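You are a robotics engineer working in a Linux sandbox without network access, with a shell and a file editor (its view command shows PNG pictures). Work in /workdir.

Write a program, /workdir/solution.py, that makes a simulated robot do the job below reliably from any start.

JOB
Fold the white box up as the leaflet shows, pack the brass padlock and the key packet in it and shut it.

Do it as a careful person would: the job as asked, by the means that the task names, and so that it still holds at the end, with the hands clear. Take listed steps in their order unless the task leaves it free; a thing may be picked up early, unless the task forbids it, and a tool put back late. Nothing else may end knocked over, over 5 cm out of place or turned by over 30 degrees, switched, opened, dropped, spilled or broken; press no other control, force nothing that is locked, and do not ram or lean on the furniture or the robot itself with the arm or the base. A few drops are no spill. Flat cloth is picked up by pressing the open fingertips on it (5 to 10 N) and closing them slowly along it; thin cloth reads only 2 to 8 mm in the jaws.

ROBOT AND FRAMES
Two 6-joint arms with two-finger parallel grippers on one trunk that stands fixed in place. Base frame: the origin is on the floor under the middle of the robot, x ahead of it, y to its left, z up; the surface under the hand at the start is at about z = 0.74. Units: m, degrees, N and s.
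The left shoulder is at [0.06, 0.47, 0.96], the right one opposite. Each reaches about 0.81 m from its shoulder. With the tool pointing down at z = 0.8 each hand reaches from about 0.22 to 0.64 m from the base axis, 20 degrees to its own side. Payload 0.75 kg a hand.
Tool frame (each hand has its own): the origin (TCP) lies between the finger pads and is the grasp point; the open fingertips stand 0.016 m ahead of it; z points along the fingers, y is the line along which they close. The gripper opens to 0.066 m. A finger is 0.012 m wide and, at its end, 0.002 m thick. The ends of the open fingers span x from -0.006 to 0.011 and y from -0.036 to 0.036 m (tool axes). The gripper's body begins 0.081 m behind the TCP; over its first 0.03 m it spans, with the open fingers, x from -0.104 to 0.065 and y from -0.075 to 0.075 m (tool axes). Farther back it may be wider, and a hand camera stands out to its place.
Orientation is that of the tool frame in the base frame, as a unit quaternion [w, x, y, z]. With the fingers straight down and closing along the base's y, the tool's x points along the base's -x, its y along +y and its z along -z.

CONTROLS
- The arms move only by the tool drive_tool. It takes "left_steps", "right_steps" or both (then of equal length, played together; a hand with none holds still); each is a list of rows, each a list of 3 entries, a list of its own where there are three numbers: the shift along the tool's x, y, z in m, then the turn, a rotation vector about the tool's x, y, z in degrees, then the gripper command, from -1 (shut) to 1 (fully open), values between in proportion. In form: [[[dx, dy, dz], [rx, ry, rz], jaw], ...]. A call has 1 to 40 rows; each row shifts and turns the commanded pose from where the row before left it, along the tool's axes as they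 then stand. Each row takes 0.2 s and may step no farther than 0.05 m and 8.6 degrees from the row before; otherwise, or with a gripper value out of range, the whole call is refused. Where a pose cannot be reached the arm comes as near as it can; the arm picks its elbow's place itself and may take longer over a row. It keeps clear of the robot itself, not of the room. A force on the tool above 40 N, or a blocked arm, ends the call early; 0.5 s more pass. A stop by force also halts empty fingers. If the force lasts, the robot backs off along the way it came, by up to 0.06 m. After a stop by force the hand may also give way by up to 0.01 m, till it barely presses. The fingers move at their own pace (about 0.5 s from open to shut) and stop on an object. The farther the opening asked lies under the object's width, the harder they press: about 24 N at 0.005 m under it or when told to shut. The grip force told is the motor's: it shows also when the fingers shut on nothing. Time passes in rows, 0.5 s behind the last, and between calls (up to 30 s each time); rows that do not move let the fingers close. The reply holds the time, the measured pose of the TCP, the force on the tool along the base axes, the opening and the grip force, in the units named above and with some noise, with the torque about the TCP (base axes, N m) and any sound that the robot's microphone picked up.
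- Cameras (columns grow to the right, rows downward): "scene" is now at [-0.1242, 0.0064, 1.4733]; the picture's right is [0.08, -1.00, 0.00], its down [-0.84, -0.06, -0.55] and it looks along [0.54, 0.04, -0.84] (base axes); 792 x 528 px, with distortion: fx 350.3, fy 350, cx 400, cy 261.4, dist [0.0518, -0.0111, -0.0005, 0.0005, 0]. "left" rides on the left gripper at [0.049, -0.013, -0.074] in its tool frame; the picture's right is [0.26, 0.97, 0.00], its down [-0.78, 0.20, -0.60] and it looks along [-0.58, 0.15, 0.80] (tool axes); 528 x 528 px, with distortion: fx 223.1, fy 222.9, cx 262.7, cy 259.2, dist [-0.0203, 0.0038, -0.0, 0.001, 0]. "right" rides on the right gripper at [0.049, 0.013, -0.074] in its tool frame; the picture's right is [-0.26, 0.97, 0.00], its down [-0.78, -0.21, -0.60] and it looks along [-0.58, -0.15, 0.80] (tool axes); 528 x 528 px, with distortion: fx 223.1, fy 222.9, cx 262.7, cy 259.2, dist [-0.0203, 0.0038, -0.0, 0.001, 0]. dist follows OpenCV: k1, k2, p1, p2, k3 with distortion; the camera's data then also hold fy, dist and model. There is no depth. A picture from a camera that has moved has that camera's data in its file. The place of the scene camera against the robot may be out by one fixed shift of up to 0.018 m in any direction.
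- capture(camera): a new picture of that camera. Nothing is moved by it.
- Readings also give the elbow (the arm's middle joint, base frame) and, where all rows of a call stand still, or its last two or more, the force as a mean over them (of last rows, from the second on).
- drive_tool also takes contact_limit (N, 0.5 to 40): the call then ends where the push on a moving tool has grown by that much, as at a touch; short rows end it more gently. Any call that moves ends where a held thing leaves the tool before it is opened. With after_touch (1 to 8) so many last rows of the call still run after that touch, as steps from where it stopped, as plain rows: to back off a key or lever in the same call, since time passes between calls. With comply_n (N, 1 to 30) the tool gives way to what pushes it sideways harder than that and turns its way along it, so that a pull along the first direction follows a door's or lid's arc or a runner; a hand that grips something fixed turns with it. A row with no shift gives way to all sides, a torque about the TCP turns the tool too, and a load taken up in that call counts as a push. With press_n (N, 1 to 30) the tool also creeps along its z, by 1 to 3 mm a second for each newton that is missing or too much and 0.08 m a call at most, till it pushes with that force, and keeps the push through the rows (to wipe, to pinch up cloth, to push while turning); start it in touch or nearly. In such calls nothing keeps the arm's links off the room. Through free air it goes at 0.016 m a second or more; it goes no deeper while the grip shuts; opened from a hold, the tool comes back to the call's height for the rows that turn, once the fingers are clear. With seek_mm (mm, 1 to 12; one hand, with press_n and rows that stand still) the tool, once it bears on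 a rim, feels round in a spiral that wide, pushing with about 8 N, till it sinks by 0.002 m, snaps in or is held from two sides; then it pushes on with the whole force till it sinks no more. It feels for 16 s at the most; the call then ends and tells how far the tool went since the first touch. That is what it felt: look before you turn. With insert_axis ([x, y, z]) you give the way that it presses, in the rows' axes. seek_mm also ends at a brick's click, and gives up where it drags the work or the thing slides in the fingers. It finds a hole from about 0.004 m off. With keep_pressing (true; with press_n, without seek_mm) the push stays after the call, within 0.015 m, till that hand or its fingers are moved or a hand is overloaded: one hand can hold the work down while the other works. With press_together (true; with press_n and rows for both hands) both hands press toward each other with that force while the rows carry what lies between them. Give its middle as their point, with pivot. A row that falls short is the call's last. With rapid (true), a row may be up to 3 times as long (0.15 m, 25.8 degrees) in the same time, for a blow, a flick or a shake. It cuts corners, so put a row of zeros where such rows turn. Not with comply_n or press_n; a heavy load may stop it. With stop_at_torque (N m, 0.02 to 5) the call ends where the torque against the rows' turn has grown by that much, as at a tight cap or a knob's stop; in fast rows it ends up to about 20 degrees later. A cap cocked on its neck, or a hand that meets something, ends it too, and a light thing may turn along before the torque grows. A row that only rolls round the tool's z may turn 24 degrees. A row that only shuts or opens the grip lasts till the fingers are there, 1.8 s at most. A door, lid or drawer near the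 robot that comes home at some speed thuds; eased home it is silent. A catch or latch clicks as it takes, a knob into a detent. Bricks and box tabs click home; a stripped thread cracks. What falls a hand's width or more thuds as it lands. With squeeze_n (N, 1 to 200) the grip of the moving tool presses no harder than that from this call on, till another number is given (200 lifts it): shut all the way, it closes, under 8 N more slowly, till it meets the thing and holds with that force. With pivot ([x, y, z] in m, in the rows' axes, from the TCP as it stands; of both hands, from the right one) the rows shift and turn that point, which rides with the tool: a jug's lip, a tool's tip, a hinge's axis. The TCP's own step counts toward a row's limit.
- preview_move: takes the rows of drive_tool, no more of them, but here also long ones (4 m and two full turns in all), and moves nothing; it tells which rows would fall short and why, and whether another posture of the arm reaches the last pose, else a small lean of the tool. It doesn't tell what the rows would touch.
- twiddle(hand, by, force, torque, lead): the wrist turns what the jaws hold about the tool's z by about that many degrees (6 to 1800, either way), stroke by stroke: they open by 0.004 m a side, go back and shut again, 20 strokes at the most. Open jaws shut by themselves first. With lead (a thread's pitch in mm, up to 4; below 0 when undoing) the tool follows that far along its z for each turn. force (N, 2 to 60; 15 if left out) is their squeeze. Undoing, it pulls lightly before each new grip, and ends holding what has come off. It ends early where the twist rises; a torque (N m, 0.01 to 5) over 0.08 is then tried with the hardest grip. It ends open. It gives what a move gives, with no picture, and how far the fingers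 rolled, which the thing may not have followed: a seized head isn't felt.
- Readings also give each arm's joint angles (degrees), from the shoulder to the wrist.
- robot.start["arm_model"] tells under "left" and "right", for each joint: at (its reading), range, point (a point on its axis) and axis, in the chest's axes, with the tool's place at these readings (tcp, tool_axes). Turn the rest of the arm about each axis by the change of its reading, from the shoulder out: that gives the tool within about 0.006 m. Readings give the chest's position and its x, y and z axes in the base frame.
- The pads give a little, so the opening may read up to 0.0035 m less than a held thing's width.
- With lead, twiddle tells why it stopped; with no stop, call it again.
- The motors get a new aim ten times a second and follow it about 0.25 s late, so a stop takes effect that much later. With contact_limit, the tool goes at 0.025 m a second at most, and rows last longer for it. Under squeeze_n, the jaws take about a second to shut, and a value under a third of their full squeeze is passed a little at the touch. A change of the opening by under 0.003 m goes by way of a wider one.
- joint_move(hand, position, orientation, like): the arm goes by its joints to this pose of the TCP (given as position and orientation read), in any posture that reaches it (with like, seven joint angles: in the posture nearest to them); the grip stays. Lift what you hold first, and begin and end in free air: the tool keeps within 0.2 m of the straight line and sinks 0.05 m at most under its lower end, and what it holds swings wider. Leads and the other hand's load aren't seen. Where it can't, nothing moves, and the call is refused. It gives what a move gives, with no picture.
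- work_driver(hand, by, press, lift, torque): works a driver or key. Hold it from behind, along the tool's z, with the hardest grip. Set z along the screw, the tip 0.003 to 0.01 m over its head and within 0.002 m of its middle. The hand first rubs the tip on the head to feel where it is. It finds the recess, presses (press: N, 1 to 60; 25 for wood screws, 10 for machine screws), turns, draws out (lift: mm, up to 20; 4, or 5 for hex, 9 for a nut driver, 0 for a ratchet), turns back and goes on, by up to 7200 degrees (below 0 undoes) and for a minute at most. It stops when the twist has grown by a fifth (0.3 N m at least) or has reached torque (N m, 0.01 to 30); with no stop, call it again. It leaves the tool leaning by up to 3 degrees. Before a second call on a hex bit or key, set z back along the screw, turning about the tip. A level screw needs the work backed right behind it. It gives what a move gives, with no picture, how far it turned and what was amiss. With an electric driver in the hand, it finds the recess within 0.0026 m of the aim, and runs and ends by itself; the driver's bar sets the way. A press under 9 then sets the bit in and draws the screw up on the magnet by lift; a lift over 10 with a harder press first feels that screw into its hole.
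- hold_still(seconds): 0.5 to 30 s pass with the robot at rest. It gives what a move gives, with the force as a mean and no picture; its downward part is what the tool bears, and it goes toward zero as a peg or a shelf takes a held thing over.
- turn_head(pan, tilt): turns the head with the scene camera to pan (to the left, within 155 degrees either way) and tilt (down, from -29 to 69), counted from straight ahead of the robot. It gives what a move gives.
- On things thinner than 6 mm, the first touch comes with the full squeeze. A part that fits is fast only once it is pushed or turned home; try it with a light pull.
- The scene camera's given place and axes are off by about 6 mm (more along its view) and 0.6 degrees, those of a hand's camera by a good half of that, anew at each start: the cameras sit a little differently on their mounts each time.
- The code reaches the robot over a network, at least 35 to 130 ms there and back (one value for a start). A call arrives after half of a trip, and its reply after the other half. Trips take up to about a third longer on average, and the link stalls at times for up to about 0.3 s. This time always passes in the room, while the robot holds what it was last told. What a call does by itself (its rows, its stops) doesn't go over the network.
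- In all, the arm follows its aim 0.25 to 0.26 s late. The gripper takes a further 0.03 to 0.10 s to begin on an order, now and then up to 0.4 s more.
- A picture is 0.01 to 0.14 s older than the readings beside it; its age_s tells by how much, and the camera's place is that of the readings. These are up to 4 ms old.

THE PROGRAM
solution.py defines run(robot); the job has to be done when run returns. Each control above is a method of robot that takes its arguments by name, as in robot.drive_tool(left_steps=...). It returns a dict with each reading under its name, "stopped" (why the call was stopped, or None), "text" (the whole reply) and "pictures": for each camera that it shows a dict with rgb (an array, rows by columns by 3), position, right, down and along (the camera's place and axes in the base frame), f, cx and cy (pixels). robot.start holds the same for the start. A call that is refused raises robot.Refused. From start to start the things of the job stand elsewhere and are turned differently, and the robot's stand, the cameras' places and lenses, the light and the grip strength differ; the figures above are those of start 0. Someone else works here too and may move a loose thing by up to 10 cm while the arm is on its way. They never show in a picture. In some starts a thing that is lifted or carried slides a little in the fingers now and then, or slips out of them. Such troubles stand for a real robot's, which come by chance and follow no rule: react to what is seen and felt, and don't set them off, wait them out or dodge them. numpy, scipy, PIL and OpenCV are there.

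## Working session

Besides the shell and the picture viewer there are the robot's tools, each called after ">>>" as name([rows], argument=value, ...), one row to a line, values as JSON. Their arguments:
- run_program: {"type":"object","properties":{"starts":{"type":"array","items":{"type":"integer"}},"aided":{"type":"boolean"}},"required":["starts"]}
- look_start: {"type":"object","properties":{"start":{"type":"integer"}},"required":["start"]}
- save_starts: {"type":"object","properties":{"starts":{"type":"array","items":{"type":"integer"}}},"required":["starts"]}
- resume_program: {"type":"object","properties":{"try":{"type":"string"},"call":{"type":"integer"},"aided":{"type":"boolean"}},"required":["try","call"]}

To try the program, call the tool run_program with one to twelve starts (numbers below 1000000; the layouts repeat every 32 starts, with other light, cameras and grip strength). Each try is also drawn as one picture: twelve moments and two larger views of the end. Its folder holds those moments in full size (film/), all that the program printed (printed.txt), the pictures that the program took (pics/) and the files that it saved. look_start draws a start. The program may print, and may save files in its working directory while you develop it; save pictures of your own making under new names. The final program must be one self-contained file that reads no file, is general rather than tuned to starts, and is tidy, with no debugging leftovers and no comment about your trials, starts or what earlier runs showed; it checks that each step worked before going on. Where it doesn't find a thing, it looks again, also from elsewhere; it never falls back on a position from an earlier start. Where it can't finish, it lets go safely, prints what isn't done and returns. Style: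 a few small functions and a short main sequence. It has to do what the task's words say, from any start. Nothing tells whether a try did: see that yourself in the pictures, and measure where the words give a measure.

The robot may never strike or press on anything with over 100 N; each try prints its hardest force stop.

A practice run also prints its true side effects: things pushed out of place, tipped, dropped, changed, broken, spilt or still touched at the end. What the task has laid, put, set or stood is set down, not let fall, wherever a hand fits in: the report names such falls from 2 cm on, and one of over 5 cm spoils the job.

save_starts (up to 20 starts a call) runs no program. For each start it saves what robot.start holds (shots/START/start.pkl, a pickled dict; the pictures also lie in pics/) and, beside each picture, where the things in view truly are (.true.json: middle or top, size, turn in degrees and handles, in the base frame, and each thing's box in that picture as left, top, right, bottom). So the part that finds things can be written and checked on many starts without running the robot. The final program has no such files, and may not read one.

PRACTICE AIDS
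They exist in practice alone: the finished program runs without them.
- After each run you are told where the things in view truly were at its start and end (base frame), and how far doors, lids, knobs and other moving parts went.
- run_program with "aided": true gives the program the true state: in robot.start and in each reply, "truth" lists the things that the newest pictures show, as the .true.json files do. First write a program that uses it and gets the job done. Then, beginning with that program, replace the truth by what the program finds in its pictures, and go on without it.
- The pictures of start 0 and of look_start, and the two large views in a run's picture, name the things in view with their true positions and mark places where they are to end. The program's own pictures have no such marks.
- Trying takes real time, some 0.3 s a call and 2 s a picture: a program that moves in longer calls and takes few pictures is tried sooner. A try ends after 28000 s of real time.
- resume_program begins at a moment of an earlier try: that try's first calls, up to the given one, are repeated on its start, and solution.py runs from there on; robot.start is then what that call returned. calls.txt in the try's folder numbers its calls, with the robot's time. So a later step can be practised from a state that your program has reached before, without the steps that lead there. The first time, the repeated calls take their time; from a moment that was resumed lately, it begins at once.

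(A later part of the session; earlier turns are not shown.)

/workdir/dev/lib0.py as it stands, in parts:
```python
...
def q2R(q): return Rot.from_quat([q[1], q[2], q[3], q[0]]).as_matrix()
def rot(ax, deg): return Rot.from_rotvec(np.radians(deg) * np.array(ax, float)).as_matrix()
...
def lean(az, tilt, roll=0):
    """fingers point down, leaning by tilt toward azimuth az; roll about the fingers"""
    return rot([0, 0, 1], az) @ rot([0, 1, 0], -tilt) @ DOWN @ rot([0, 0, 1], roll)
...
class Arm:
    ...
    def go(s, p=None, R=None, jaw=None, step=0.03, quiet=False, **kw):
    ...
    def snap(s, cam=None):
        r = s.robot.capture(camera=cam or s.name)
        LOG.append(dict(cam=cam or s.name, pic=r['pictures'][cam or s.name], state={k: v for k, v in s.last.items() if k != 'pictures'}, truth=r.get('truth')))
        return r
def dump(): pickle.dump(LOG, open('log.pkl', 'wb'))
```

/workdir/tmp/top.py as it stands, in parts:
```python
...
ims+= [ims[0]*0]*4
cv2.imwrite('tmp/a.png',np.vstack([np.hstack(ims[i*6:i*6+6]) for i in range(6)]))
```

>>> run_program(starts=[22], aided=true)

```text
start 22: the program ran to its end; ended at 58 s after 59 calls; force stops 0; side effects: none; picture: runs/005_start22/film.png
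truly, at the start (base frame, m): white box middle [0.371, -0.063, 0.741], turned 179.0 degrees; brass padlock middle [0.292, 0.151, 0.748], turned 163.0 degrees; white box inside top [0.371, -0.064, 0.743], turned 179.0 degrees; key packet middle [0.486, 0.163, 0.748], turned 175.0 degrees; white box back wall middle [0.369, -0.161, 0.741], turned to -0.0 degrees (shut 90.0, open 0.0); white box right side middle [0.258, -0.06, 0.741], turned to -0.0 degrees (shut 90.0, open 0.0); white box right back ear middle [0.256, -0.157, 0.741], turned to 0.0 degrees (shut 90.0, open 0.0); white box front wall middle [0.374, 0.036, 0.741], turned to -0.0 degrees (shut 90.0, open 0.0); white box lid middle [0.366, -0.254, 0.741], turned to -0.0 degrees (shut 90.0, open 0.0); white box left side middle [0.484, -0.065, 0.741], turned to -0.0 degrees (shut 90.0, open 0.0); white box left back ear middle [0.482, -0.163, 0.741], turned to 0.0 degrees (shut 90.0, open 0.0); white box right front ear middle [0.261, 0.038, 0.741], turned to -0.0 degrees (shut 90.0, open 0.0); white box inner wall middle [0.375, 0.095, 0.741], turned to -0.0 degrees (shut 90.0, open 0.0); white box right lid wing middle [0.264, -0.254, 0.741], turned to 0.0 degrees (shut 90.0, open 0.0); white box wall top middle [0.374, 0.066, 0.741], turned to -0.0 degrees (shut 90.0, open 0.0); white box left lid wing middle [0.468, -0.26, 0.741], turned to 0.0 degrees (shut 90.0, open 0.0)
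truly, at the end (base frame, m): white box middle [0.371, -0.063, 0.741], turned 179.0 degrees; brass padlock middle [0.292, 0.151, 0.748], turned 163.0 degrees; white box inside top [0.371, -0.065, 0.743], turned 179.0 degrees; key packet middle [0.486, 0.163, 0.748], turned 175.0 degrees; white box left front ear middle [0.486, 0.032, 0.742], turned to -0.0 degrees (shut 90.0, open 0.0); white box inner wall middle [0.375, 0.094, 0.742], turned to -0.0 degrees (shut 90.0, open 0.0); white box wall top middle [0.374, 0.065, 0.742], turned to -0.0 degrees (shut 90.0, open 0.0); white box front wall middle [0.373, 0.035, 0.742], turned to 0.0 degrees (shut 90.0, open 0.0); leaflet middle [0.674, -0.038, 0.873], turned -87.0 degrees; white box left side middle [0.484, -0.066, 0.742], turned to 0.1 degrees (shut 90.0, open 0.0); white box lid flap middle [0.364, -0.343, 0.742], turned to -0.0 degrees (shut 90.0, open 0.0); white box lid middle [0.367, -0.254, 0.742], turned to 0.0 degrees (shut 90.0, open 0.0); white box right lid wing middle [0.265, -0.255, 0.742], turned to 0.0 degrees (shut 90.0, open 0.0); white box right front ear middle [0.26, 0.037, 0.742], turned to -0.0 degrees (shut 90.0, open 0.0); white box left lid wing middle [0.468, -0.26, 0.742], turned to 0.0 degrees (shut 90.0, open 0.0); white box left back ear middle [0.482, -0.163, 0.742], turned to 0.1 degrees (shut 90.0, open 0.0)
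truly, parts that move: white box back wall turns from 90 (shut) to 0 (open) degrees: -0 at the start, -0 to 0.1 on the way, 0 at the end; white box right side turns from 90 (shut) to 0 (open) degrees: -0 at the start, -0 to 0.1 on the way, 0.1 at the end; white box right back ear turns from 90 (shut) to 0 (open) degrees: 0 at the start, 0 to 0.1 on the way, 0.1 at the end; white box front wall turns from 90 (shut) to 0 (open) degrees: -0 at the start, -0 to -0 on the way, 0 at the end; white box lid turns from 90 (shut) to 0 (open) degrees: -0 at the start, -0 to -0 on the way, 0 at the end; white box left side turns from 90 (shut) to 0 (open) degrees: -0 at the start, -0 to 0.1 on the way, 0.1 at the end; white box left back ear turns from 90 (shut) to 0 (open) degrees: 0 at the start, 0 to 0.1 on the way, 0.1 at the end; white box right front ear turns from 90 (shut) to 0 (open) degrees: -0 at the start, -0 to -0 on the way, -0 at the end
  -3.4 14.5] [-3.7  1.3  4.3] [-4.5, -5.9, 15.7] box [0.371, -0.062, 0.741] 179.0 t0 
r [370 -80 743] err [-0.3 -2.6 17.4] [-3.5  1.2  4.3] [-1.6, -2.8, 21.3] box [0.372, -0.062, 0.741] 179.0 t0 
r [370 -80 740] err [ 0.6 -2.1 20.2] [-3.2  0.9  4.3] [-5.1, -5.6, 26.2] box [0.373, -0.061, 0.741] 179.0 t0 
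r [370 -80 737] err [ 0.9 -1.7 23.2] [-3.1  0.9  4.3] [-5.7, -6.6, 29.3] box [0.373, -0.06, 0.741] 179.0 t0 
r [370 -80 737] err [ 0.8 -1.3 23.5] [-3.1  0.8  4.3] [-6.9, -6.0, 30.6] box [0.373, -0.06, 0.741] 179.0 t0 
r [370 -80 737] err [ 0.9 -1.3 23.5] [-3.   0.7  4.3] [-6.5, -7.2, 29.5] box [0.373, -0.06, 0.741] 179.0 t0 
[0.3711, -0.081, 0.7605]
r [370 -80 740] err [ 1.2 -0.9 20.5] [-2.9  0.7  4.3] [-8.9, -10.3, 25.4] box [0.373, -0.06, 0.741] 179.0 t0 
r [370 -80 745] err [ 1.1 -0.9 15.6] [-3.   0.7  4.3] [-5.8, -6.2, 16.4] box [0.373, -0.06, 0.741] 179.0 t0 
r [370 -80 750] err [ 1.1 -1.  10.6] [-3.   0.7  4.3] [-0.9, -0.2, 9.3] box [0.373, -0.06, 0.741] 179.0 t0 
r [370 -80 755] err [ 0.2 -2.2  5.7] [-3.4  1.1  4.3] [0.7, -0.2, 4.5] box [0.373, -0.061, 0.741] 179.0 t0 
r [370 -80 760] err [-1.  -3.8  0.5] [-3.8  1.4  4.3] [4.4, 4.1, 1.2] box [0.372, -0.062, 0.741] 179.0 t0 
r [370 -80 765] err [-2.5 -5.8 -4.1] [-4.3  1.8  4.3] [2.0, 2.0, -2.2] box [0.371, -0.063, 0.741] 179.0 t0 
r [370 -80 770] err [-3.7 -7.4 -8.8] [-4.8  2.1  4.3] [5.9, 6.9, -6.7] box [0.371, -0.063, 0.741] 179.0 t0 
r [370 -80 775] err [ -4.7  -8.9 -11. ] [-5.1  2.5  4.2] [2.5, 3.1, -7.0] box [0.371, -0.063, 0.741] 179.0 t0 
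r [370 -80 900] err [  0.2  -0.3 -12.5] [-5.4  2.6  4. ] [1.2, 1.4, -6.7] box [0.371, -0.063, 0.741] 179.0 t0 
r [ 300 -350 1000] err [26.6  9.8 17.5] [-3.7  2.   4.7] [9.4, 4.4, 1.8] box [0.371, -0.063, 0.741] 179.0 t0 
l [400  50 900] err [-0.8  2.2  1.2] [-0.1 -0.2  0.4] [-10.1, 12.9, -1.8] box [0.371, -0.063, 0.741] 179.0 t0 
l [400  20 830] err [0.4 1.  4.3] [0.3 0.  0.1] [-9.7, 13.2, 0.4] box [0.371, -0.063, 0.741] 179.0 t0 
l [370   0 850] err [  0.    2.8 -13.1] [1.3 0.6 0.3] [2.2, -3.0, -5.0] box [0.371, -0.063, 0.741] 179.0 t0 
l [370 -50 850] err [ 2.1  0.8 -6.4] [0.7 0.5 0.6] [3.6, -8.6, -4.1] box [0.371, -0.063, 0.741] 179.0 t0 
l [450  50 900] err [-1.6 -2.6 -9.9] [0.4 1.1 0.1] [6.3, -9.8, -6.6] box [0.371, -0.063, 0.741] 179.0 t0 
l [500  50 920] err [-2.3 -1.1  1.1] [ 0.1  0.5 -0.2] [-5.7, 6.3, 5.3] box [0.371, -0.063, 0.741] 179.0 t0 
l [480  80 970] err [ 0.2 -3.9 -6.8] [ 0.2  0.3 -0. ] [5.6, -8.4, -7.3] box [0.371, -0.063, 0.741] 179.0 t0
```

```bash
cd /workdir; ls runs/005_start22 ; head -24 runs/005_start22/printed.txt | cut -c1-250; ls runs/005_start22/pics | grep png | tr '\n' ' '; find . -name log.pkl
```

```text
calls.txt
film
film.png
log.pkl
pics
printed.txt
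solution.py
l [ 300  350 1000] err [ 2.2 -4.1 -1.4] [0.  0.3 0.2] [7.8, -2.6, 2.6] box [0.371, -0.063, 0.741] 179.0 t0 
r [ 300 -350 1000] err [ 0.2  1.9 -0.6] [0.1 0.3 0. ] [7.8, 4.1, 2.9] box [0.371, -0.063, 0.741] 179.0 t0 
r [ 400 -100  900] err [-1.5  0.1  3.2] [ 0.1 -0.1 -0.3] [-8.8, -8.9, -1.0] box [0.371, -0.063, 0.741] 179.0 t0 
r [ 400 -220  860] err [ 0.7 -1.4 -5.5] [-0.2  0.8 -0.2] [10.4, 6.9, -3.6] box [0.371, -0.063, 0.741] 179.0 t0 
r [ 460 -220  840] err [-0.6 -0.5  3.1] [ 0.5 -0.1  0.4] [-12.2, -6.7, 0.5] box [0.371, -0.063, 0.741] 179.0 t0 
r [440 -50 840] err [-2.7 -3.4  4.4] [-0.1  0.5 -0.3] [-7.9, -10.0, 1.8] box [0.371, -0.063, 0.741] 179.0 t0 
r [370 -50 800] err [-3.8 -1.3 -9.5] [-1.   0.8  0. ] [9.4, 12.3, -4.4] box [0.371, -0.063, 0.741] 179.0 t0 
r [370 -80 850] err [ -3.7  -2.8 -11.9] [-1.   1.  -0.2] [0.9, 0.5, -5.9] box [0.371, -0.063, 0.741] 179.0 t0 
r [370 -80 850] err [ 1.2 -1.5 -6.5] [-4.9  2.6  4. ] [6.7, 8.7, -5.9] box [0.371, -0.063, 0.741] 179.0 t0  right hand out of reach, approached as far as the arm can: row 9 (row 9: the arm can't take that pose from this posture; short by 0.0 m and 6.
r [370 -80 790] err [-2.2 -5.   3.3] [-4.   1.6  4.2] [-6.9, -9.5, 2.0] box [0.371, -0.063, 0.741] 179.0 t0 
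r [370 -80 770] err [-1.6 -3.9  5.3] [-4.   1.6  4.3] [-0.3, -0.7, 3.8] box [0.371, -0.063, 0.741] 179.0 t0 
r [370 -80 767] err [-1.4 -3.9  5.1] [-4.   1.6  4.3] [-0.9, -0.8, 4.6] box [0.371, -0.063, 0.741] 179.0 t0 
r [370 -80 764] err [-1.7 -4.3  4.6] [-4.2  1.6  4.3] [-3.3, -2.5, 3.9] box [0.371, -0.063, 0.741] 179.0 t0 
r [370 -80 761] err [-1.7 -4.1  5.3] [-4.2  1.6  4.3] [-1.4, -2.8, 3.8] box [0.371, -0.063, 0.741] 179.0 t0 
r [370 -80 758] err [-1.1 -3.8  5.3] [-4.   1.5  4.3] [-1.3, -0.6, 3.7] box [0.371, -0.063, 0.741] 179.0 t0 
r [370 -80 755] err [-1.  -3.6  6.4] [-3.8  1.4  4.3] [1.5, 1.8, 3.9] box [0.371, -0.063, 0.741] 179.0 t0 
r [370 -80 752] err [-1.3 -3.6  8.6] [-3.7  1.4  4.3] [1.5, 1.1, 7.2] box [0.371, -0.063, 0.741] 179.0 t0 
r [370 -80 749] err [-1.2 -3.6 11.6] [-3.7  1.4  4.3] [-2.3, -3.1, 12.5] box [0.371, -0.063, 0.741] 179.0 t0 
r [370 -80 746] err [-1.  -3.4 14.5] [-3.7  1.3  4.3] [-4.5, -5.9, 15.7] box [0.371, -0.062, 0.741] 179.0 t0 
r [370 -80 743] err [-0.3 -2.6 17.4] [-3.5  1.2  4.3] [-1.6, -2.8, 21.3] box [0.372, -0.062, 0.741] 179.0 t0 
r [370 -80 740] err [ 0.6 -2.1 20.2] [-3.2  0.9  4.3] [-5.1, -5.6, 26.2] box [0.373, -0.061, 0.741] 179.0 t0 
r [370 -80 737] err [ 0.9 -1.7 23.2] [-3.1  0.9  4.3] [-5.7, -6.6, 29.3] box [0.373, -0.06, 0.741] 179.0 t0 
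r [370 -80 737] err [ 0.8 -1.3 23.5] [-3.1  0.8  4.3] [-6.9, -6.0, 30.6] box [0.373, -0.06, 0.741] 179.0 t0 
r [370 -80 737] err [ 0.9 -1.3 23.5] [-3.   0.7  4.3] [-6.5, -7.2, 29.5] box [0.373, -0.06, 0.741] 179.0 t0 
000_left.png 000_right.png 000_scene.png 003_scene.png 005_right.png 007_right.png 010_right.png 012_right.png 014_right.png 017_right.png 019_right.png 021_right.png 036_right.png 054_left.png 056_left.png 058_left.png 061_left.png 063_left.png 065_left.png 067_left.png ./runs/005_start22/log.pkl
```

```bash
cd /workdir; cat > dev/mont.py <<'EOF'
import sys, cv2, numpy as np, glob
# usage: mont.py run cols scale n1 n2 ...   (hand pictures are turned upright)
run=glob.glob(f'runs/{int(sys.argv[1]):03d}_*')[0]; cols=int(sys.argv[2]); sc=float(sys.argv[3])
fs=sorted(glob.glob(run+'/pics/*.png'),key=lambda f:(int(f.split('/')[-1].split('_')[0]),f))
sel=sys.argv[4:]
if sel and sel[0]=='last': fs=fs[-int(sel[1]):]
elif sel and sel[0]=='from': fs=[f for f in fs if int(f.split('/')[-1].split('_')[0])>=int(sel[1])][:int(sel[2]) if len(sel)>2 else 99]
elif sel: fs=[f for f in fs if int(f.split('/')[-1].split('_')[0]) in map(int,sel)]
ims=[]
for f in fs:
    im=cv2.imread(f)
    if 'scene' in f: im=cv2.resize(im[110:374,264:528],(528,528),interpolation=cv2.INTER_CUBIC)
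    else: im=cv2.rotate(im,cv2.ROTATE_180)
    im=cv2.resize(im,None,fx=sc,fy=sc,interpolation=cv2.INTER_AREA if sc<1 else cv2.INTER_CUBIC)
    cv2.putText(im,f.split('/')[-1][:-4],(3,15),0,0.5,(0,255,255),1); ims.append(im)
while len(ims)%cols: ims.append(ims[0]*0)
cv2.imwrite('tmp/a.png',np.vstack([np.hstack(ims[i:i+cols]) for i in range(0,len(ims),cols)]))
EOF
python3 dev/mont.py 5 3 1 5 7 12 14 36 56 63 65 67
```

```text
(no output)
```

View /workdir/tmp/a.png

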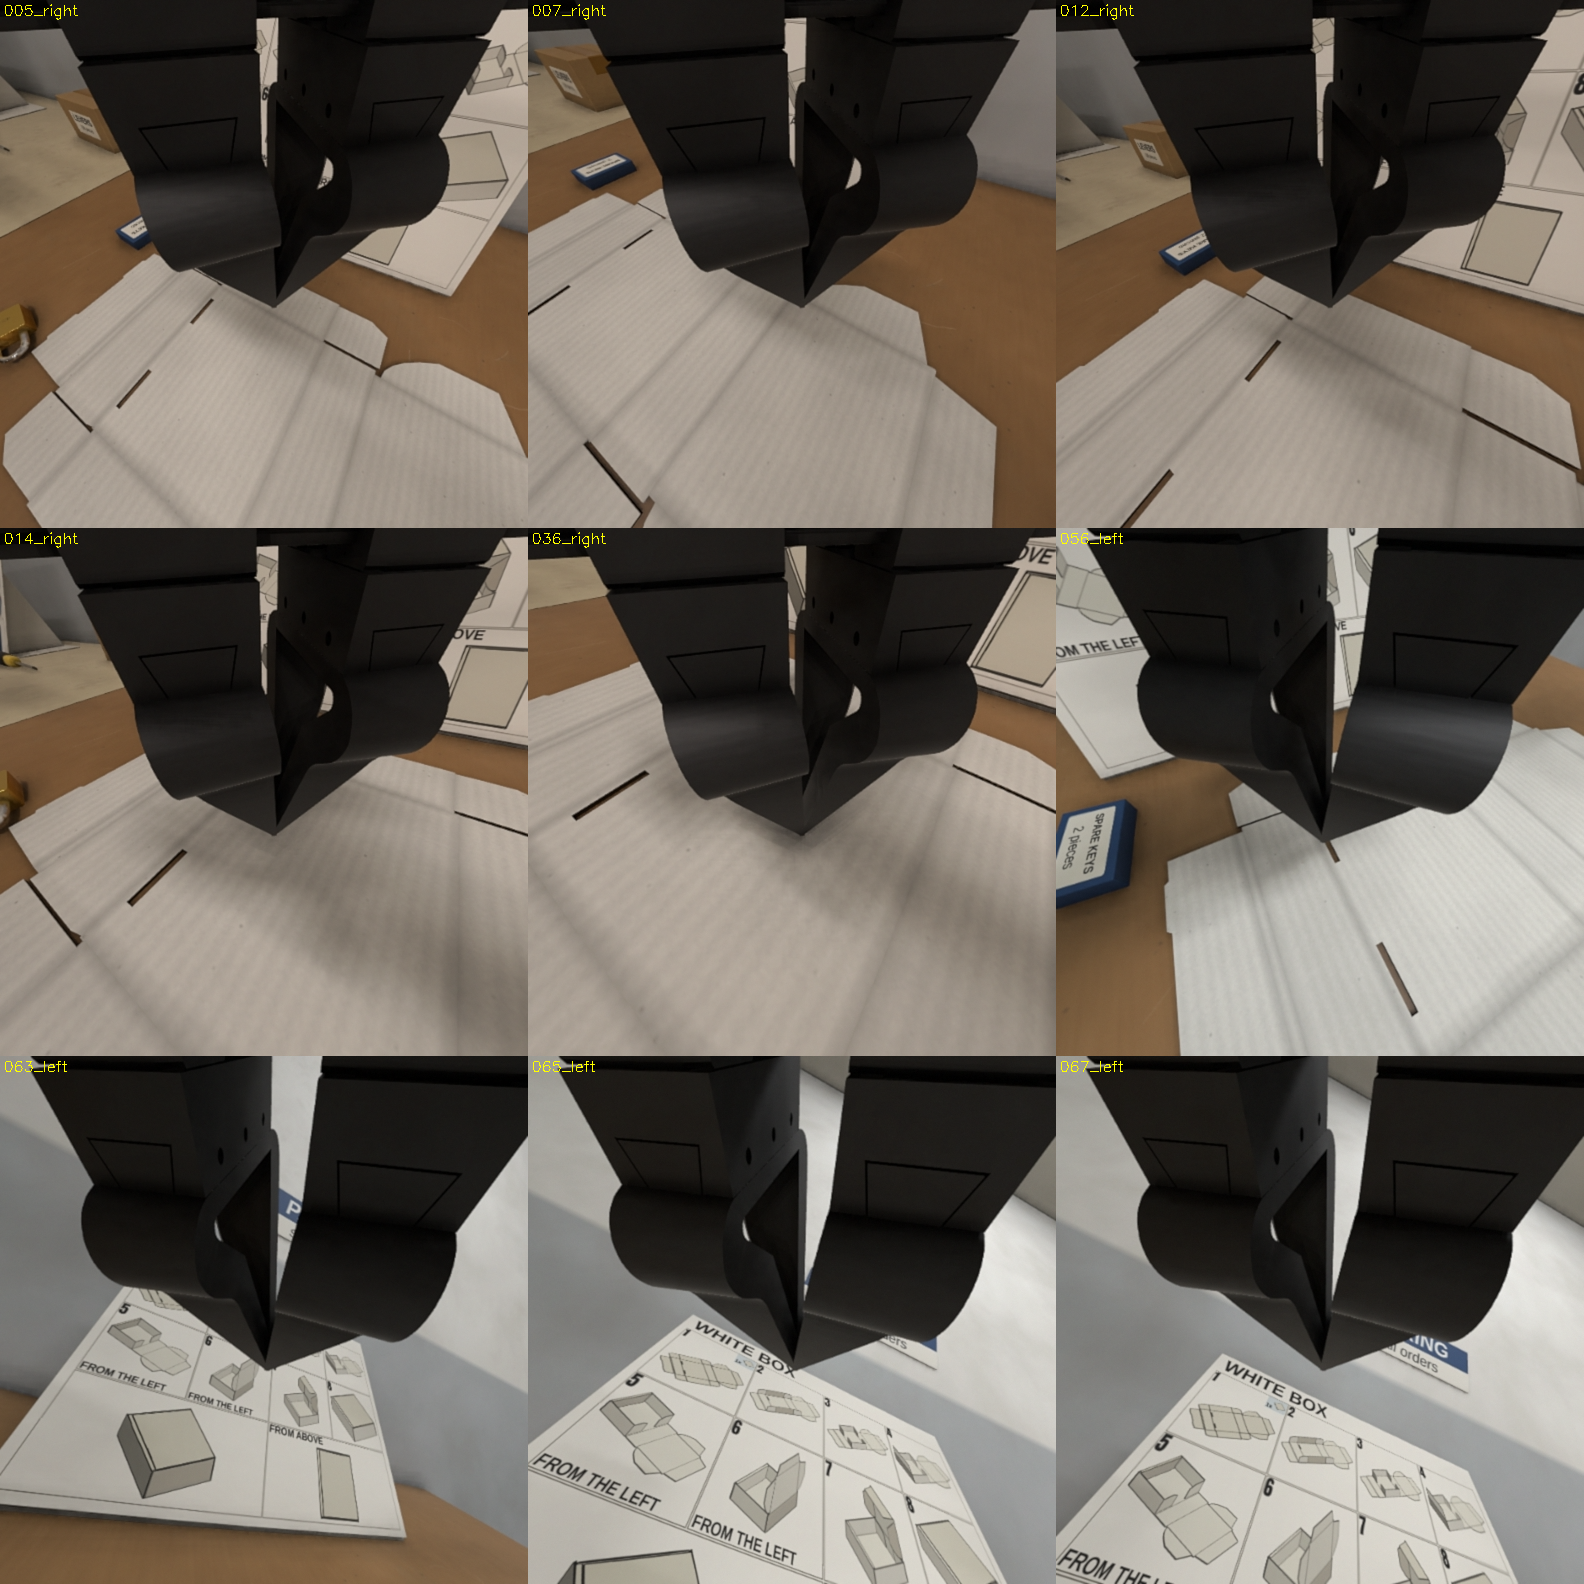

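```bash
cd /workdir; cat > dev/cam.py <<'EOF'
import pickle, numpy as np, cv2, json
def proj(c,P):
    d=P-c['position']; X=np.stack([d@c['right'],d@c['down'],d@c['along']],-1)
    x,y=X[...,0]/X[...,2],X[...,1]/X[...,2]; k1,k2,p1,p2,k3=c['dist']; r=x*x+y*y; f=1+k1*r+k2*r*r+k3*r**3
    return np.stack([c['f']*(x*f+2*p1*x*y+p2*(r+2*x*x))+c['cx'],c['fy']*(y*f+p1*(r+2*y*y)+2*p2*x*y)+c['cy']],-1)
def load(path):
    c={k:(np.array(v) if isinstance(v,list) else v) for k,v in json.load(open(path[:-4]+'.json')).items()}
    c['rgb']=cv2.imread(path)[...,::-1].copy(); return c
EOF
cat > tmp/t.py <<'EOF'
import sys; sys.path.insert(0,'dev')
from cam import *
c=load('runs/005_start22/pics/065_left.png')
n=np.array([np.cos(np.radians(3)),np.sin(np.radians(3)),0]); u=np.array([n[1],-n[0],0]); t=np.radians(15)
v=np.array([0,0,1])*np.cos(t)+n*np.sin(t)
A,B=np.meshgrid(np.arange(-0.2,0.2,0.0004),np.arange(0.17,-0.06,-0.0004))
P=np.array([0.674,-0.038,0.873])+A[...,None]*u+B[...,None]*v
uv=proj(c,P).astype(np.float32)
im1=cv2.remap(c['rgb'][...,::-1].copy(),uv[...,0],uv[...,1],cv2.INTER_CUBIC)
c=load('shots/3/pics/000_right.png')
a=np.radians(-12); X=np.array([np.cos(a),np.sin(a),0]); Y=np.array([-np.sin(a),np.cos(a),0])
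A,B=np.meshgrid(np.arange(-0.25,0.35,0.0006),np.arange(0.18,-0.18,-0.0006))
P=np.array([0.465,-0.177,0.743])+A[...,None]*Y+B[...,None]*X
uv=proj(c,P).astype(np.float32)
im2=cv2.remap(c['rgb'][...,::-1].copy(),uv[...,0],uv[...,1],cv2.INTER_CUBIC)
cv2.imwrite('tmp/a.png',np.vstack([im1[:,:1000],im2[:,:1000]]))
EOF
python3 tmp/t.py
```

```text
(no output)
```

View /workdir/tmp/a.png

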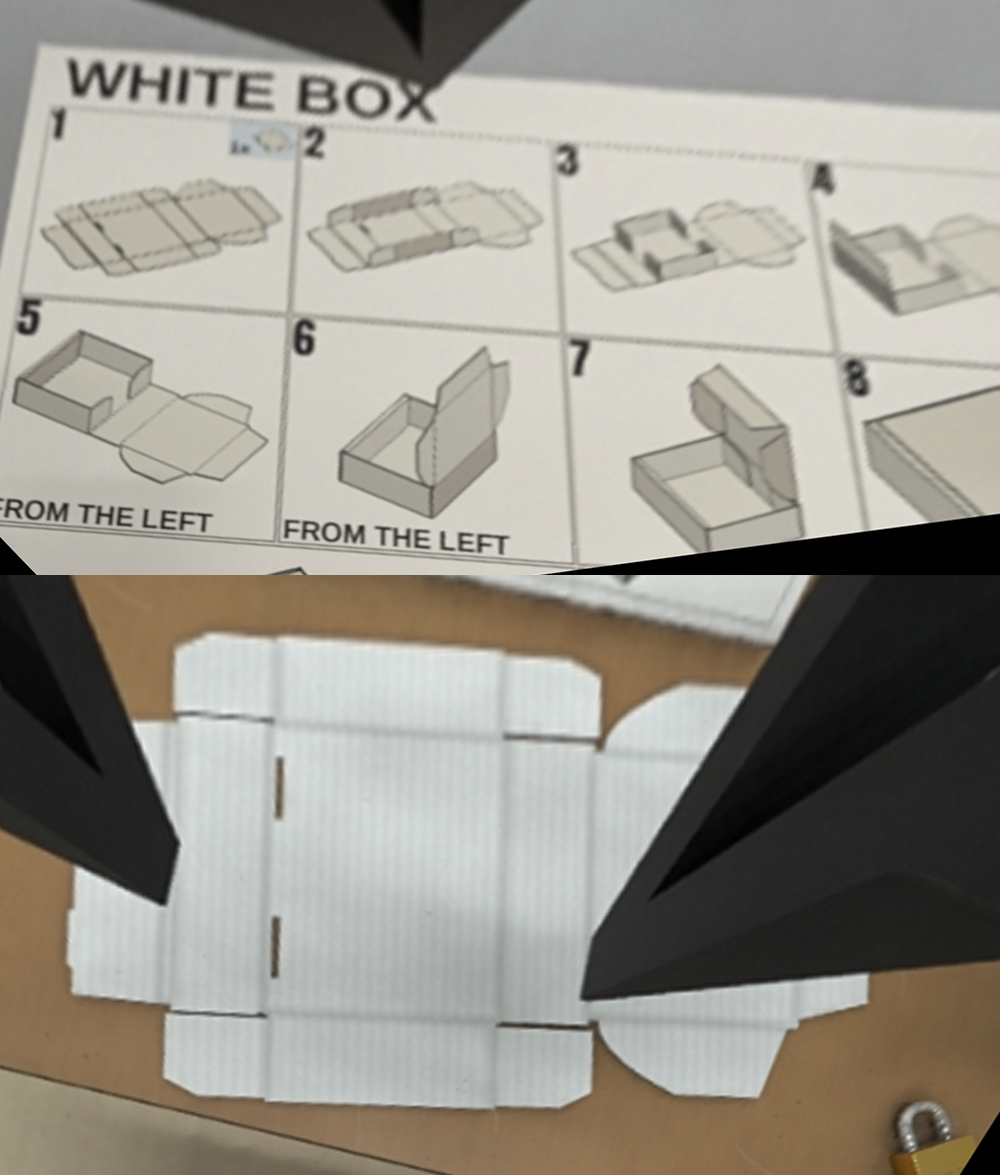

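```bash
cd /workdir; cat > dev/kin.py <<'EOF'
SHOULDER = {'left': np.array([0.06, 0.47, 0.96]), 'right': np.array([0.06, -0.47, 0.96])}
UPPER, BEND, FORE, HAND = 0.3059, 11.31, 0.3, 0.2
X, Y, Z = np.eye(3)
FLIP = np.array([[0., 0, 1], [0, 1, 0], [-1, 0, 0]])
def fk(name, q):
    """q: azimuth, shoulder, elbow, forearm roll, wrist pitch, wrist roll, all right-handed"""
    A = rot(Z, q[0])
    elbow = SHOULDER[name] + A @ rot(Y, q[1] + BEND) @ Z * UPPER
    F = A @ rot(Y, q[1] + q[2] - 90)
    R = F @ rot(X, q[3]) @ rot(Y, q[4]) @ rot(X, q[5]) @ FLIP
    return elbow + F[:, 0] * FORE + R[:, 2] * HAND, R
def ik(name, p, R, near=None):
    w = p - R[:, 2] * HAND - SHOULDER[name]
    d = np.linalg.norm(w)
    if d > UPPER + FORE - 1e-4: return None
    az = np.degrees(np.arctan2(w[1], w[0]))
    up = np.degrees(np.arctan2(w[2], np.hypot(w[0], w[1])))
    a = np.degrees(np.arccos((UPPER ** 2 + d * d - FORE ** 2) / (2 * UPPER * d)))
    b = np.degrees(np.arccos((FORE ** 2 + d * d - UPPER ** 2) / (2 * FORE * d)))
    q1 = 90 - up - a - BEND
    M = (rot(Z, az) @ rot(Y, b - up)).T @ R @ FLIP.T
    best = None
    for s in (1, -1):
        q = np.array([az, q1, b - up + 90 - q1, np.degrees(np.arctan2(s * M[1, 0], -s * M[2, 0])), s * np.degrees(np.arccos(np.clip(M[0, 0], -1, 1))), np.degrees(np.arctan2(s * M[0, 1], s * M[0, 2]))])
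        if near is None: return q
        if best is None or np.abs(q - near).sum() < np.abs(best - near).sum(): best = q
    return best
EOF
cat > tmp/t.py <<'EOF'
exec(open('dev/lib0.py').read()); exec(open('dev/kin.py').read())
for e in pickle.load(open('runs/005_start22/log.pkl','rb')):
    n=e['cam']
    if n=='scene': continue
    s=e['state']; p=np.array(s[n+'_position']); R=q2R(s[n+'_orientation'])
    q=ik(n,p,R); pp,RR=fk(n,q)
    print(n,q.round(1),np.delete(s[n+'_joint angles'],2),np.abs(pp-p).max().round(5),np.abs(RR-R).max().round(4))
EOF
python3 tmp/t.py
```

```text
right [47.5 32.4 72.7  0.1 74.8  2.8] [47.5 32.4 72.7  0.1 74.7  2.7] 0.0 0.0
right [36.  22.5 99.6  0.4 58.6 -9. ] [36.  22.6 99.5  0.3 58.6 -9. ] 0.0 0.0
right [28.8 39.8 72.9  7.6 80.3 26.2] [28.8 40.  72.7  7.6 80.6 26.2] 0.0 0.0
right [47.9 42.2 67.2 -0.3 61.   3.3] [47.9 42.4 67.1 -0.2 61.1  3.2] 0.0 0.0
right [54.4 39.7 83.5 -2.1 48.2 10.7] [54.4 39.9 83.3 -2.1 48.3 10.6] 0.0 0.0
right [ 51.6  36.5  78.6   0.2  66.3 -38.3] [ 51.6  36.6  78.5   0.2  66.3 -38.3] 0.0 0.0
right [ 52.7  21.6 115.4 -44.4   4.9  46.2] [ 52.6  21.7 115.3 -43.5   4.8  45.2] 0.0 0.0
right [51.9 42.4 77.3 -1.5 64.4  3.4] [51.9 42.4 77.3 -1.6 64.4  3.3] 0.0 0.0
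right [51.8 46.  77.4 -1.5 59.6  3.3] [51.9 46.1 77.4 -1.6 59.5  3.4] 0.0 0.0
left [-51.   40.7  58.3   0.1  80.8  -6.4] [51.  40.9 58.1 -0.2 80.9  6.3] 0.0 0.0
left [-52.9  51.3  51.5   0.1  77.4  -8. ] [52.9 51.5 51.3 -0.2 77.5  7.9] 0.0 0.0
left [-56.5  51.6  50.4   0.2  79.4  33.1] [ 56.5  51.8  50.2  -0.2  79.6 -33.2] 0.0 0.0
left [-63.3  37.2  88.6  48.9  17.5 -61.2] [ 63.3  37.3  88.4 -48.7  17.5  60.9] 0.0 0.0
left [ -55.5   30.3  108.7  134.8   34.5 -150.3] [  55.5   30.5  108.5 -134.5   34.5  149.9] 0.0 0.0
left [ -54.6   39.8  100.   137.9   57.4 -154.4] [  54.6   39.9   99.8 -137.7   57.3  154.2] 0.0 0.0
left [ -54.5   30.   108.7  137.4   56.7 -153.4] [  54.5   30.   108.6 -137.5   56.5  153.3] 0.0 0.0
```

```bash
cd /workdir; sed -i 's/0.3059, 11.31/0.3059, 11.15/' dev/kin.py; cat > dev/e2.py <<'EOF'
def run(robot):
    L, R = Arm(robot, 'left'), Arm(robot, 'right')
    L.go([0.3, 0.35, 1.0], lean(0, 0), -1)
    R.go([0.36, -0.2, 0.9], lean(42, 10), -1)
    print(robot.preview_move(right_steps=[[[0, 0, 0], [0, 0, 0], -1], [[-0.5, 0, 0], [0, 0, 0], -1]])['text'])
    data = []
    q0 = ik('right', R.p, R.R)
    for j in range(6):
        for d in [1, 2, 3, 3, 2.5, 2, 1.5, 1, 0.5, 0, -1, -3, -2.5, -2, -1.5, -1, 0]:
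            q = q0.copy(); q[j] += d
            r = R.go(*fk('right', q), quiet=True)
            data.append(np.r_[j, q, ik('right', R.m, R.Rm), np.delete(r['right_joint angles'], 2), r['right_contact_force'], r['right_torque']])
    np.save('fric.npy', data)
    # look at each other
    R.go([0.36, -0.06, 0.9], lean(90, 0, 0))
    L.go([0.34, 0.16, 0.95], lean(-90, 70, 0)); L.snap()
    R.go([0.36, -0.06, 0.9], lean(0, 0, 0)); L.snap()
    R.go(jaw=1); R.go(); L.snap()
    R.go([0.36, -0.06, 0.9], lean(90, 0, 0)); L.snap()
    L.go([0.34, 0.08, 0.87], lean(-90, 70, 0)); L.snap()
    R.go([0.36, -0.06, 0.9], lean(0, 0, 0)); L.snap()
    R.go(jaw=-1); R.go(); L.snap()
    dump()
EOF
cat dev/lib0.py dev/kin.py dev/e2.py > solution.py
```

```text
(no output)
```

>>> run_program(starts=[22])

```text
start 22: the program ran to its end; ended at 105 s after 122 calls; force stops 0; side effects: none; picture: runs/006_start22/film.png
truly, at the start (base frame, m): white box middle [0.371, -0.063, 0.741], turned 179.0 degrees; brass padlock middle [0.292, 0.151, 0.748], turned 163.0 degrees; white box inside top [0.371, -0.064, 0.743], turned 179.0 degrees; key packet middle [0.486, 0.163, 0.748], turned 175.0 degrees; white box back wall middle [0.369, -0.161, 0.741], turned to -0.0 degrees (shut 90.0, open 0.0); white box right side middle [0.258, -0.06, 0.741], turned to -0.0 degrees (shut 90.0, open 0.0); white box right back ear middle [0.256, -0.157, 0.741], turned to 0.0 degrees (shut 90.0, open 0.0); white box front wall middle [0.374, 0.036, 0.741], turned to -0.0 degrees (shut 90.0, open 0.0); white box lid middle [0.366, -0.254, 0.741], turned to -0.0 degrees (shut 90.0, open 0.0); white box left side middle [0.484, -0.065, 0.741], turned to -0.0 degrees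 (shut 90.0, open 0.0); white box left back ear middle [0.482, -0.163, 0.741], turned to 0.0 degrees (shut 90.0, open 0.0); white box right front ear middle [0.261, 0.038, 0.741], turned to -0.0 degrees (shut 90.0, open 0.0); white box inner wall middle [0.375, 0.095, 0.741], turned to -0.0 degrees (shut 90.0, open 0.0); white box right lid wing middle [0.264, -0.254, 0.741], turned to 0.0 degrees (shut 90.0, open 0.0); white box wall top middle [0.374, 0.066, 0.741], turned to -0.0 degrees (shut 90.0, open 0.0); white box left lid wing middle [0.468, -0.26, 0.741], turned to 0.0 degrees (shut 90.0, open 0.0)
truly, at the end (base frame, m): white box middle [0.371, -0.063, 0.741], turned 179.0 degrees; brass padlock middle [0.292, 0.151, 0.748], turned 163.0 degrees; white box inside top [0.371, -0.064, 0.743], turned 179.0 degrees; key packet middle [0.486, 0.163, 0.748], turned 175.0 degrees; white box inner wall middle [0.375, 0.095, 0.741], turned to -0.0 degrees (shut 90.0, open 0.0); white box wall top middle [0.374, 0.066, 0.741], turned to -0.0 degrees (shut 90.0, open 0.0); white box front wall middle [0.374, 0.036, 0.741], turned to -0.0 degrees (shut 90.0, open 0.0); white box right front ear middle [0.261, 0.038, 0.741], turned to -0.0 degrees (shut 90.0, open 0.0); white box right side middle [0.258, -0.06, 0.741], turned to -0.0 degrees (shut 90.0, open 0.0); white box back wall middle [0.369, -0.161, 0.741], turned to -0.0 degrees (shut 90.0, open 0.0); white box left side middle [0.484, -0.065, 0.741], turned to -0.0 degrees (shut 90.0, open 0.0); white box left front ear middle [0.487, 0.032, 0.741], turned to -0.0 degrees (shut 90.0, open 0.0); white box right back ear middle [0.256, -0.157, 0.741], turned to 0.0 degrees (shut 90.0, open 0.0); white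 box left back ear middle [0.482, -0.163, 0.741], turned to 0.0 degrees (shut 90.0, open 0.0); white box lid middle [0.366, -0.254, 0.741], turned to -0.0 degrees (shut 90.0, open 0.0); white box right lid wing middle [0.264, -0.254, 0.741], turned to 0.0 degrees (shut 90.0, open 0.0)
truly, parts that move: white box back wall turns from 90 (shut) to 0 (open) degrees: -0 at the start, -0 to -0 on the way, -0 at the end; white box right side turns from 90 (shut) to 0 (open) degrees: -0 at the start, -0 to -0 on the way, -0 at the end; white box right back ear turns from 90 (shut) to 0 (open) degrees: 0 at the start, 0 to 0 on the way, 0 at the end; white box front wall turns from 90 (shut) to 0 (open) degrees: -0 at the start, -0 to -0 on the way, -0 at the end; white box lid turns from 90 (shut) to 0 (open) degrees: -0 at the start, -0 to -0 on the way, -0 at the end; white box left side turns from 90 (shut) to 0 (open) degrees: -0 at the start, -0 to -0 on the way, -0 at the end; white box left back ear turns from 90 (shut) to 0 (open) degrees: 0 at the start, 0 to 0 on the way, 0 at the end; white box right front ear turns from 90 (shut) to 0 (open) degrees: -0 at the start, -0 to -0 on the way, -0 at the end
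l [ 300  350 1000] err [ 2.4 -4.4 -1.1] [0.  0.3 0.2] [7.8, -2.6, 2.6] 
r [ 360 -200  900] err [-1.5  1.7 -3.3] [-0.7  0.6 -0.2] [8.3, 7.1, -1.7] 
right hand would fall short: row 2 (row 2: the arm is stretched; short by 0.285 m and 0.0 degrees; no clear posture reaches the last pose from here)
r [360 -60 900] err [-1.4 -0.2  2.5] [ 0.3 -0.  -0.5] [-7.1, -11.7, -1.3] 
l [340 160 950] err [-2.9  1.3  0.7] [-0.   0.1  0.3] [-6.5, 1.3, 2.8] 
r [360 -60 900] err [-0.3 -0.1 -0.7] [-0.1  0.   0.2] [-6.9, -9.2, -2.1] 
r [360 -60 900] err [-0.3 -0.7 -0.8] [-0.3  0.   0. ] [1.2, 1.8, 1.5] 
r [360 -60 900] err [-0.3 -0.7 -0.8] [-0.3 -0.1  0. ] [1.7, 2.3, 0.3] 
r [360 -60 900] err [-0.4  0.7  1.2] [ 0.   0.2 -0.2] [-8.9, -11.6, -0.5] 
l [340  80 870] err [-3.9  0.9  2.3] [-0.3  0.2 -0. ] [-6.3, 4.8, 4.1] 
r [360 -60 900] err [ 0.2  0.3 -0.7] [-0.1 -0.1  0.3] [-4.1, -6.2, -2.3] 
r [360 -60 900] err [-0.6  0.5 -0.3] [-0.1  0.1  0.2] [-1.2, 0.7, 0.2] 
r [360 -60 900] err [-0.6  0.5 -0.3] [-0.1  0.1  0.2] [-1.3, -0.5, 0.8]
```

```bash
cd /workdir; python3 -c "
import numpy as np
np.set_printoptions(suppress=True,linewidth=220,precision=2)
d=np.load('runs/006_start22/fric.npy')
print(d[0,1:7])
for j in range(6):
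    e=d[d[:,0]==j]
    print('joint',j); print(' cmd',e[:,1+j]-d[0,1+j]); print(' err',e[:,7+j]-e[:,1+j]); 
    print(' others range',[(round((e[:,7+k]-e[:,1+k]).min(),2).item(),round((e[:,7+k]-e[:,1+k]).max(),2).item()) for k in range(6)])
"; python3 dev/mont.py 6 3 1 last 6
```

```text
[ 42.99   9.63 110.16   0.    50.21  -0.02]
joint 0
 cmd [ 0.   1.   2.   2.   1.5  1.   0.5  0.  -0.5 -1.  -2.  -4.  -3.5 -3.  -2.5 -2.  -1. ]
 err [0.03 0.09 0.11 0.11 0.23 0.33 0.46 0.15 0.09 0.13 0.21 0.25 0.01 0.06 0.02 0.01 0.01]
 others range [(0.01, 0.46), (0.46, 0.69), (-0.16, 0.23), (-0.07, 0.51), (-0.32, 0.3), (-0.53, 0.33)]
joint 1
 cmd [ 1.   2.   3.   3.   2.5  2.   1.5  1.   0.5  0.  -1.  -3.  -2.5 -2.  -1.5 -1.   0. ]
 err [-0.44 -0.68 -0.44 -0.43  0.07  0.58  0.87  0.98  0.9   0.65  0.93  0.76  0.27 -0.27 -0.59 -0.35 -0.61]
 others range [(-0.04, 0.06), (-0.68, 0.98), (-0.16, 0.15), (0.07, 0.44), (-0.24, 0.21), (-0.58, -0.01)]
joint 2
 cmd [ 1.   2.   3.   3.   2.5  2.   1.5  1.   0.5  0.  -1.  -3.  -2.5 -2.  -1.5 -1.   0. ]
 err [-0.26 -0.09 -0.27 -0.2   0.18  0.23  0.61  0.61  0.54  0.67  0.29  0.74  0.23 -0.11 -0.05  0.08 -0.11]
 others range [(-0.08, 0.03), (-0.47, -0.22), (-0.27, 0.74), (0.02, 0.5), (-0.2, 0.19), (-0.59, 0.16)]
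joint 3
 cmd [ 1.   2.   3.   3.   2.5  2.   1.5  1.   0.5  0.  -1.  -3.  -2.5 -2.  -1.5 -1.   0. ]
 err [-0.08 -0.36  0.02  0.02  0.21  0.25  0.44  0.66  0.36  0.43  0.57  0.69 -0.02  0.29 -0.37 -0.12  0.06]
 others range [(-0.1, 0.06), (-0.29, -0.19), (0.04, 0.28), (-0.37, 0.69), (-0.36, -0.01), (-0.47, 0.11)]
joint 4
 cmd [ 1.   2.   3.   3.   2.5  2.   1.5  1.   0.5  0.  -1.  -3.  -2.5 -2.  -1.5 -1.   0. ]
 err [-0.19 -0.33 -0.06 -0.08  0.43  0.49  0.51  0.4   0.27  0.12  0.24  0.45 -0.25 -0.25 -0.57 -0.63 -0.43]
 others range [(-0.03, 0.16), (-0.24, -0.12), (-0.02, 0.16), (-0.08, 0.36), (-0.63, 0.51), (-0.38, 0.38)]
joint 5
 cmd [ 1.   2.   3.   3.   2.5  2.   1.5  1.   0.5  0.  -1.  -3.  -2.5 -2.  -1.5 -1.   0. ]
 err [-0.75 -0.43 -0.79 -0.74 -0.05  0.42  0.28  0.14  0.05  0.24 -0.12 -0.13 -0.14 -0.5  -0.49 -0.42 -0.2 ]
 others range [(-0.0, 0.13), (-0.19, -0.09), (0.03, 0.2), (-0.08, 0.5), (-0.5, 0.18), (-0.79, 0.42)]
```

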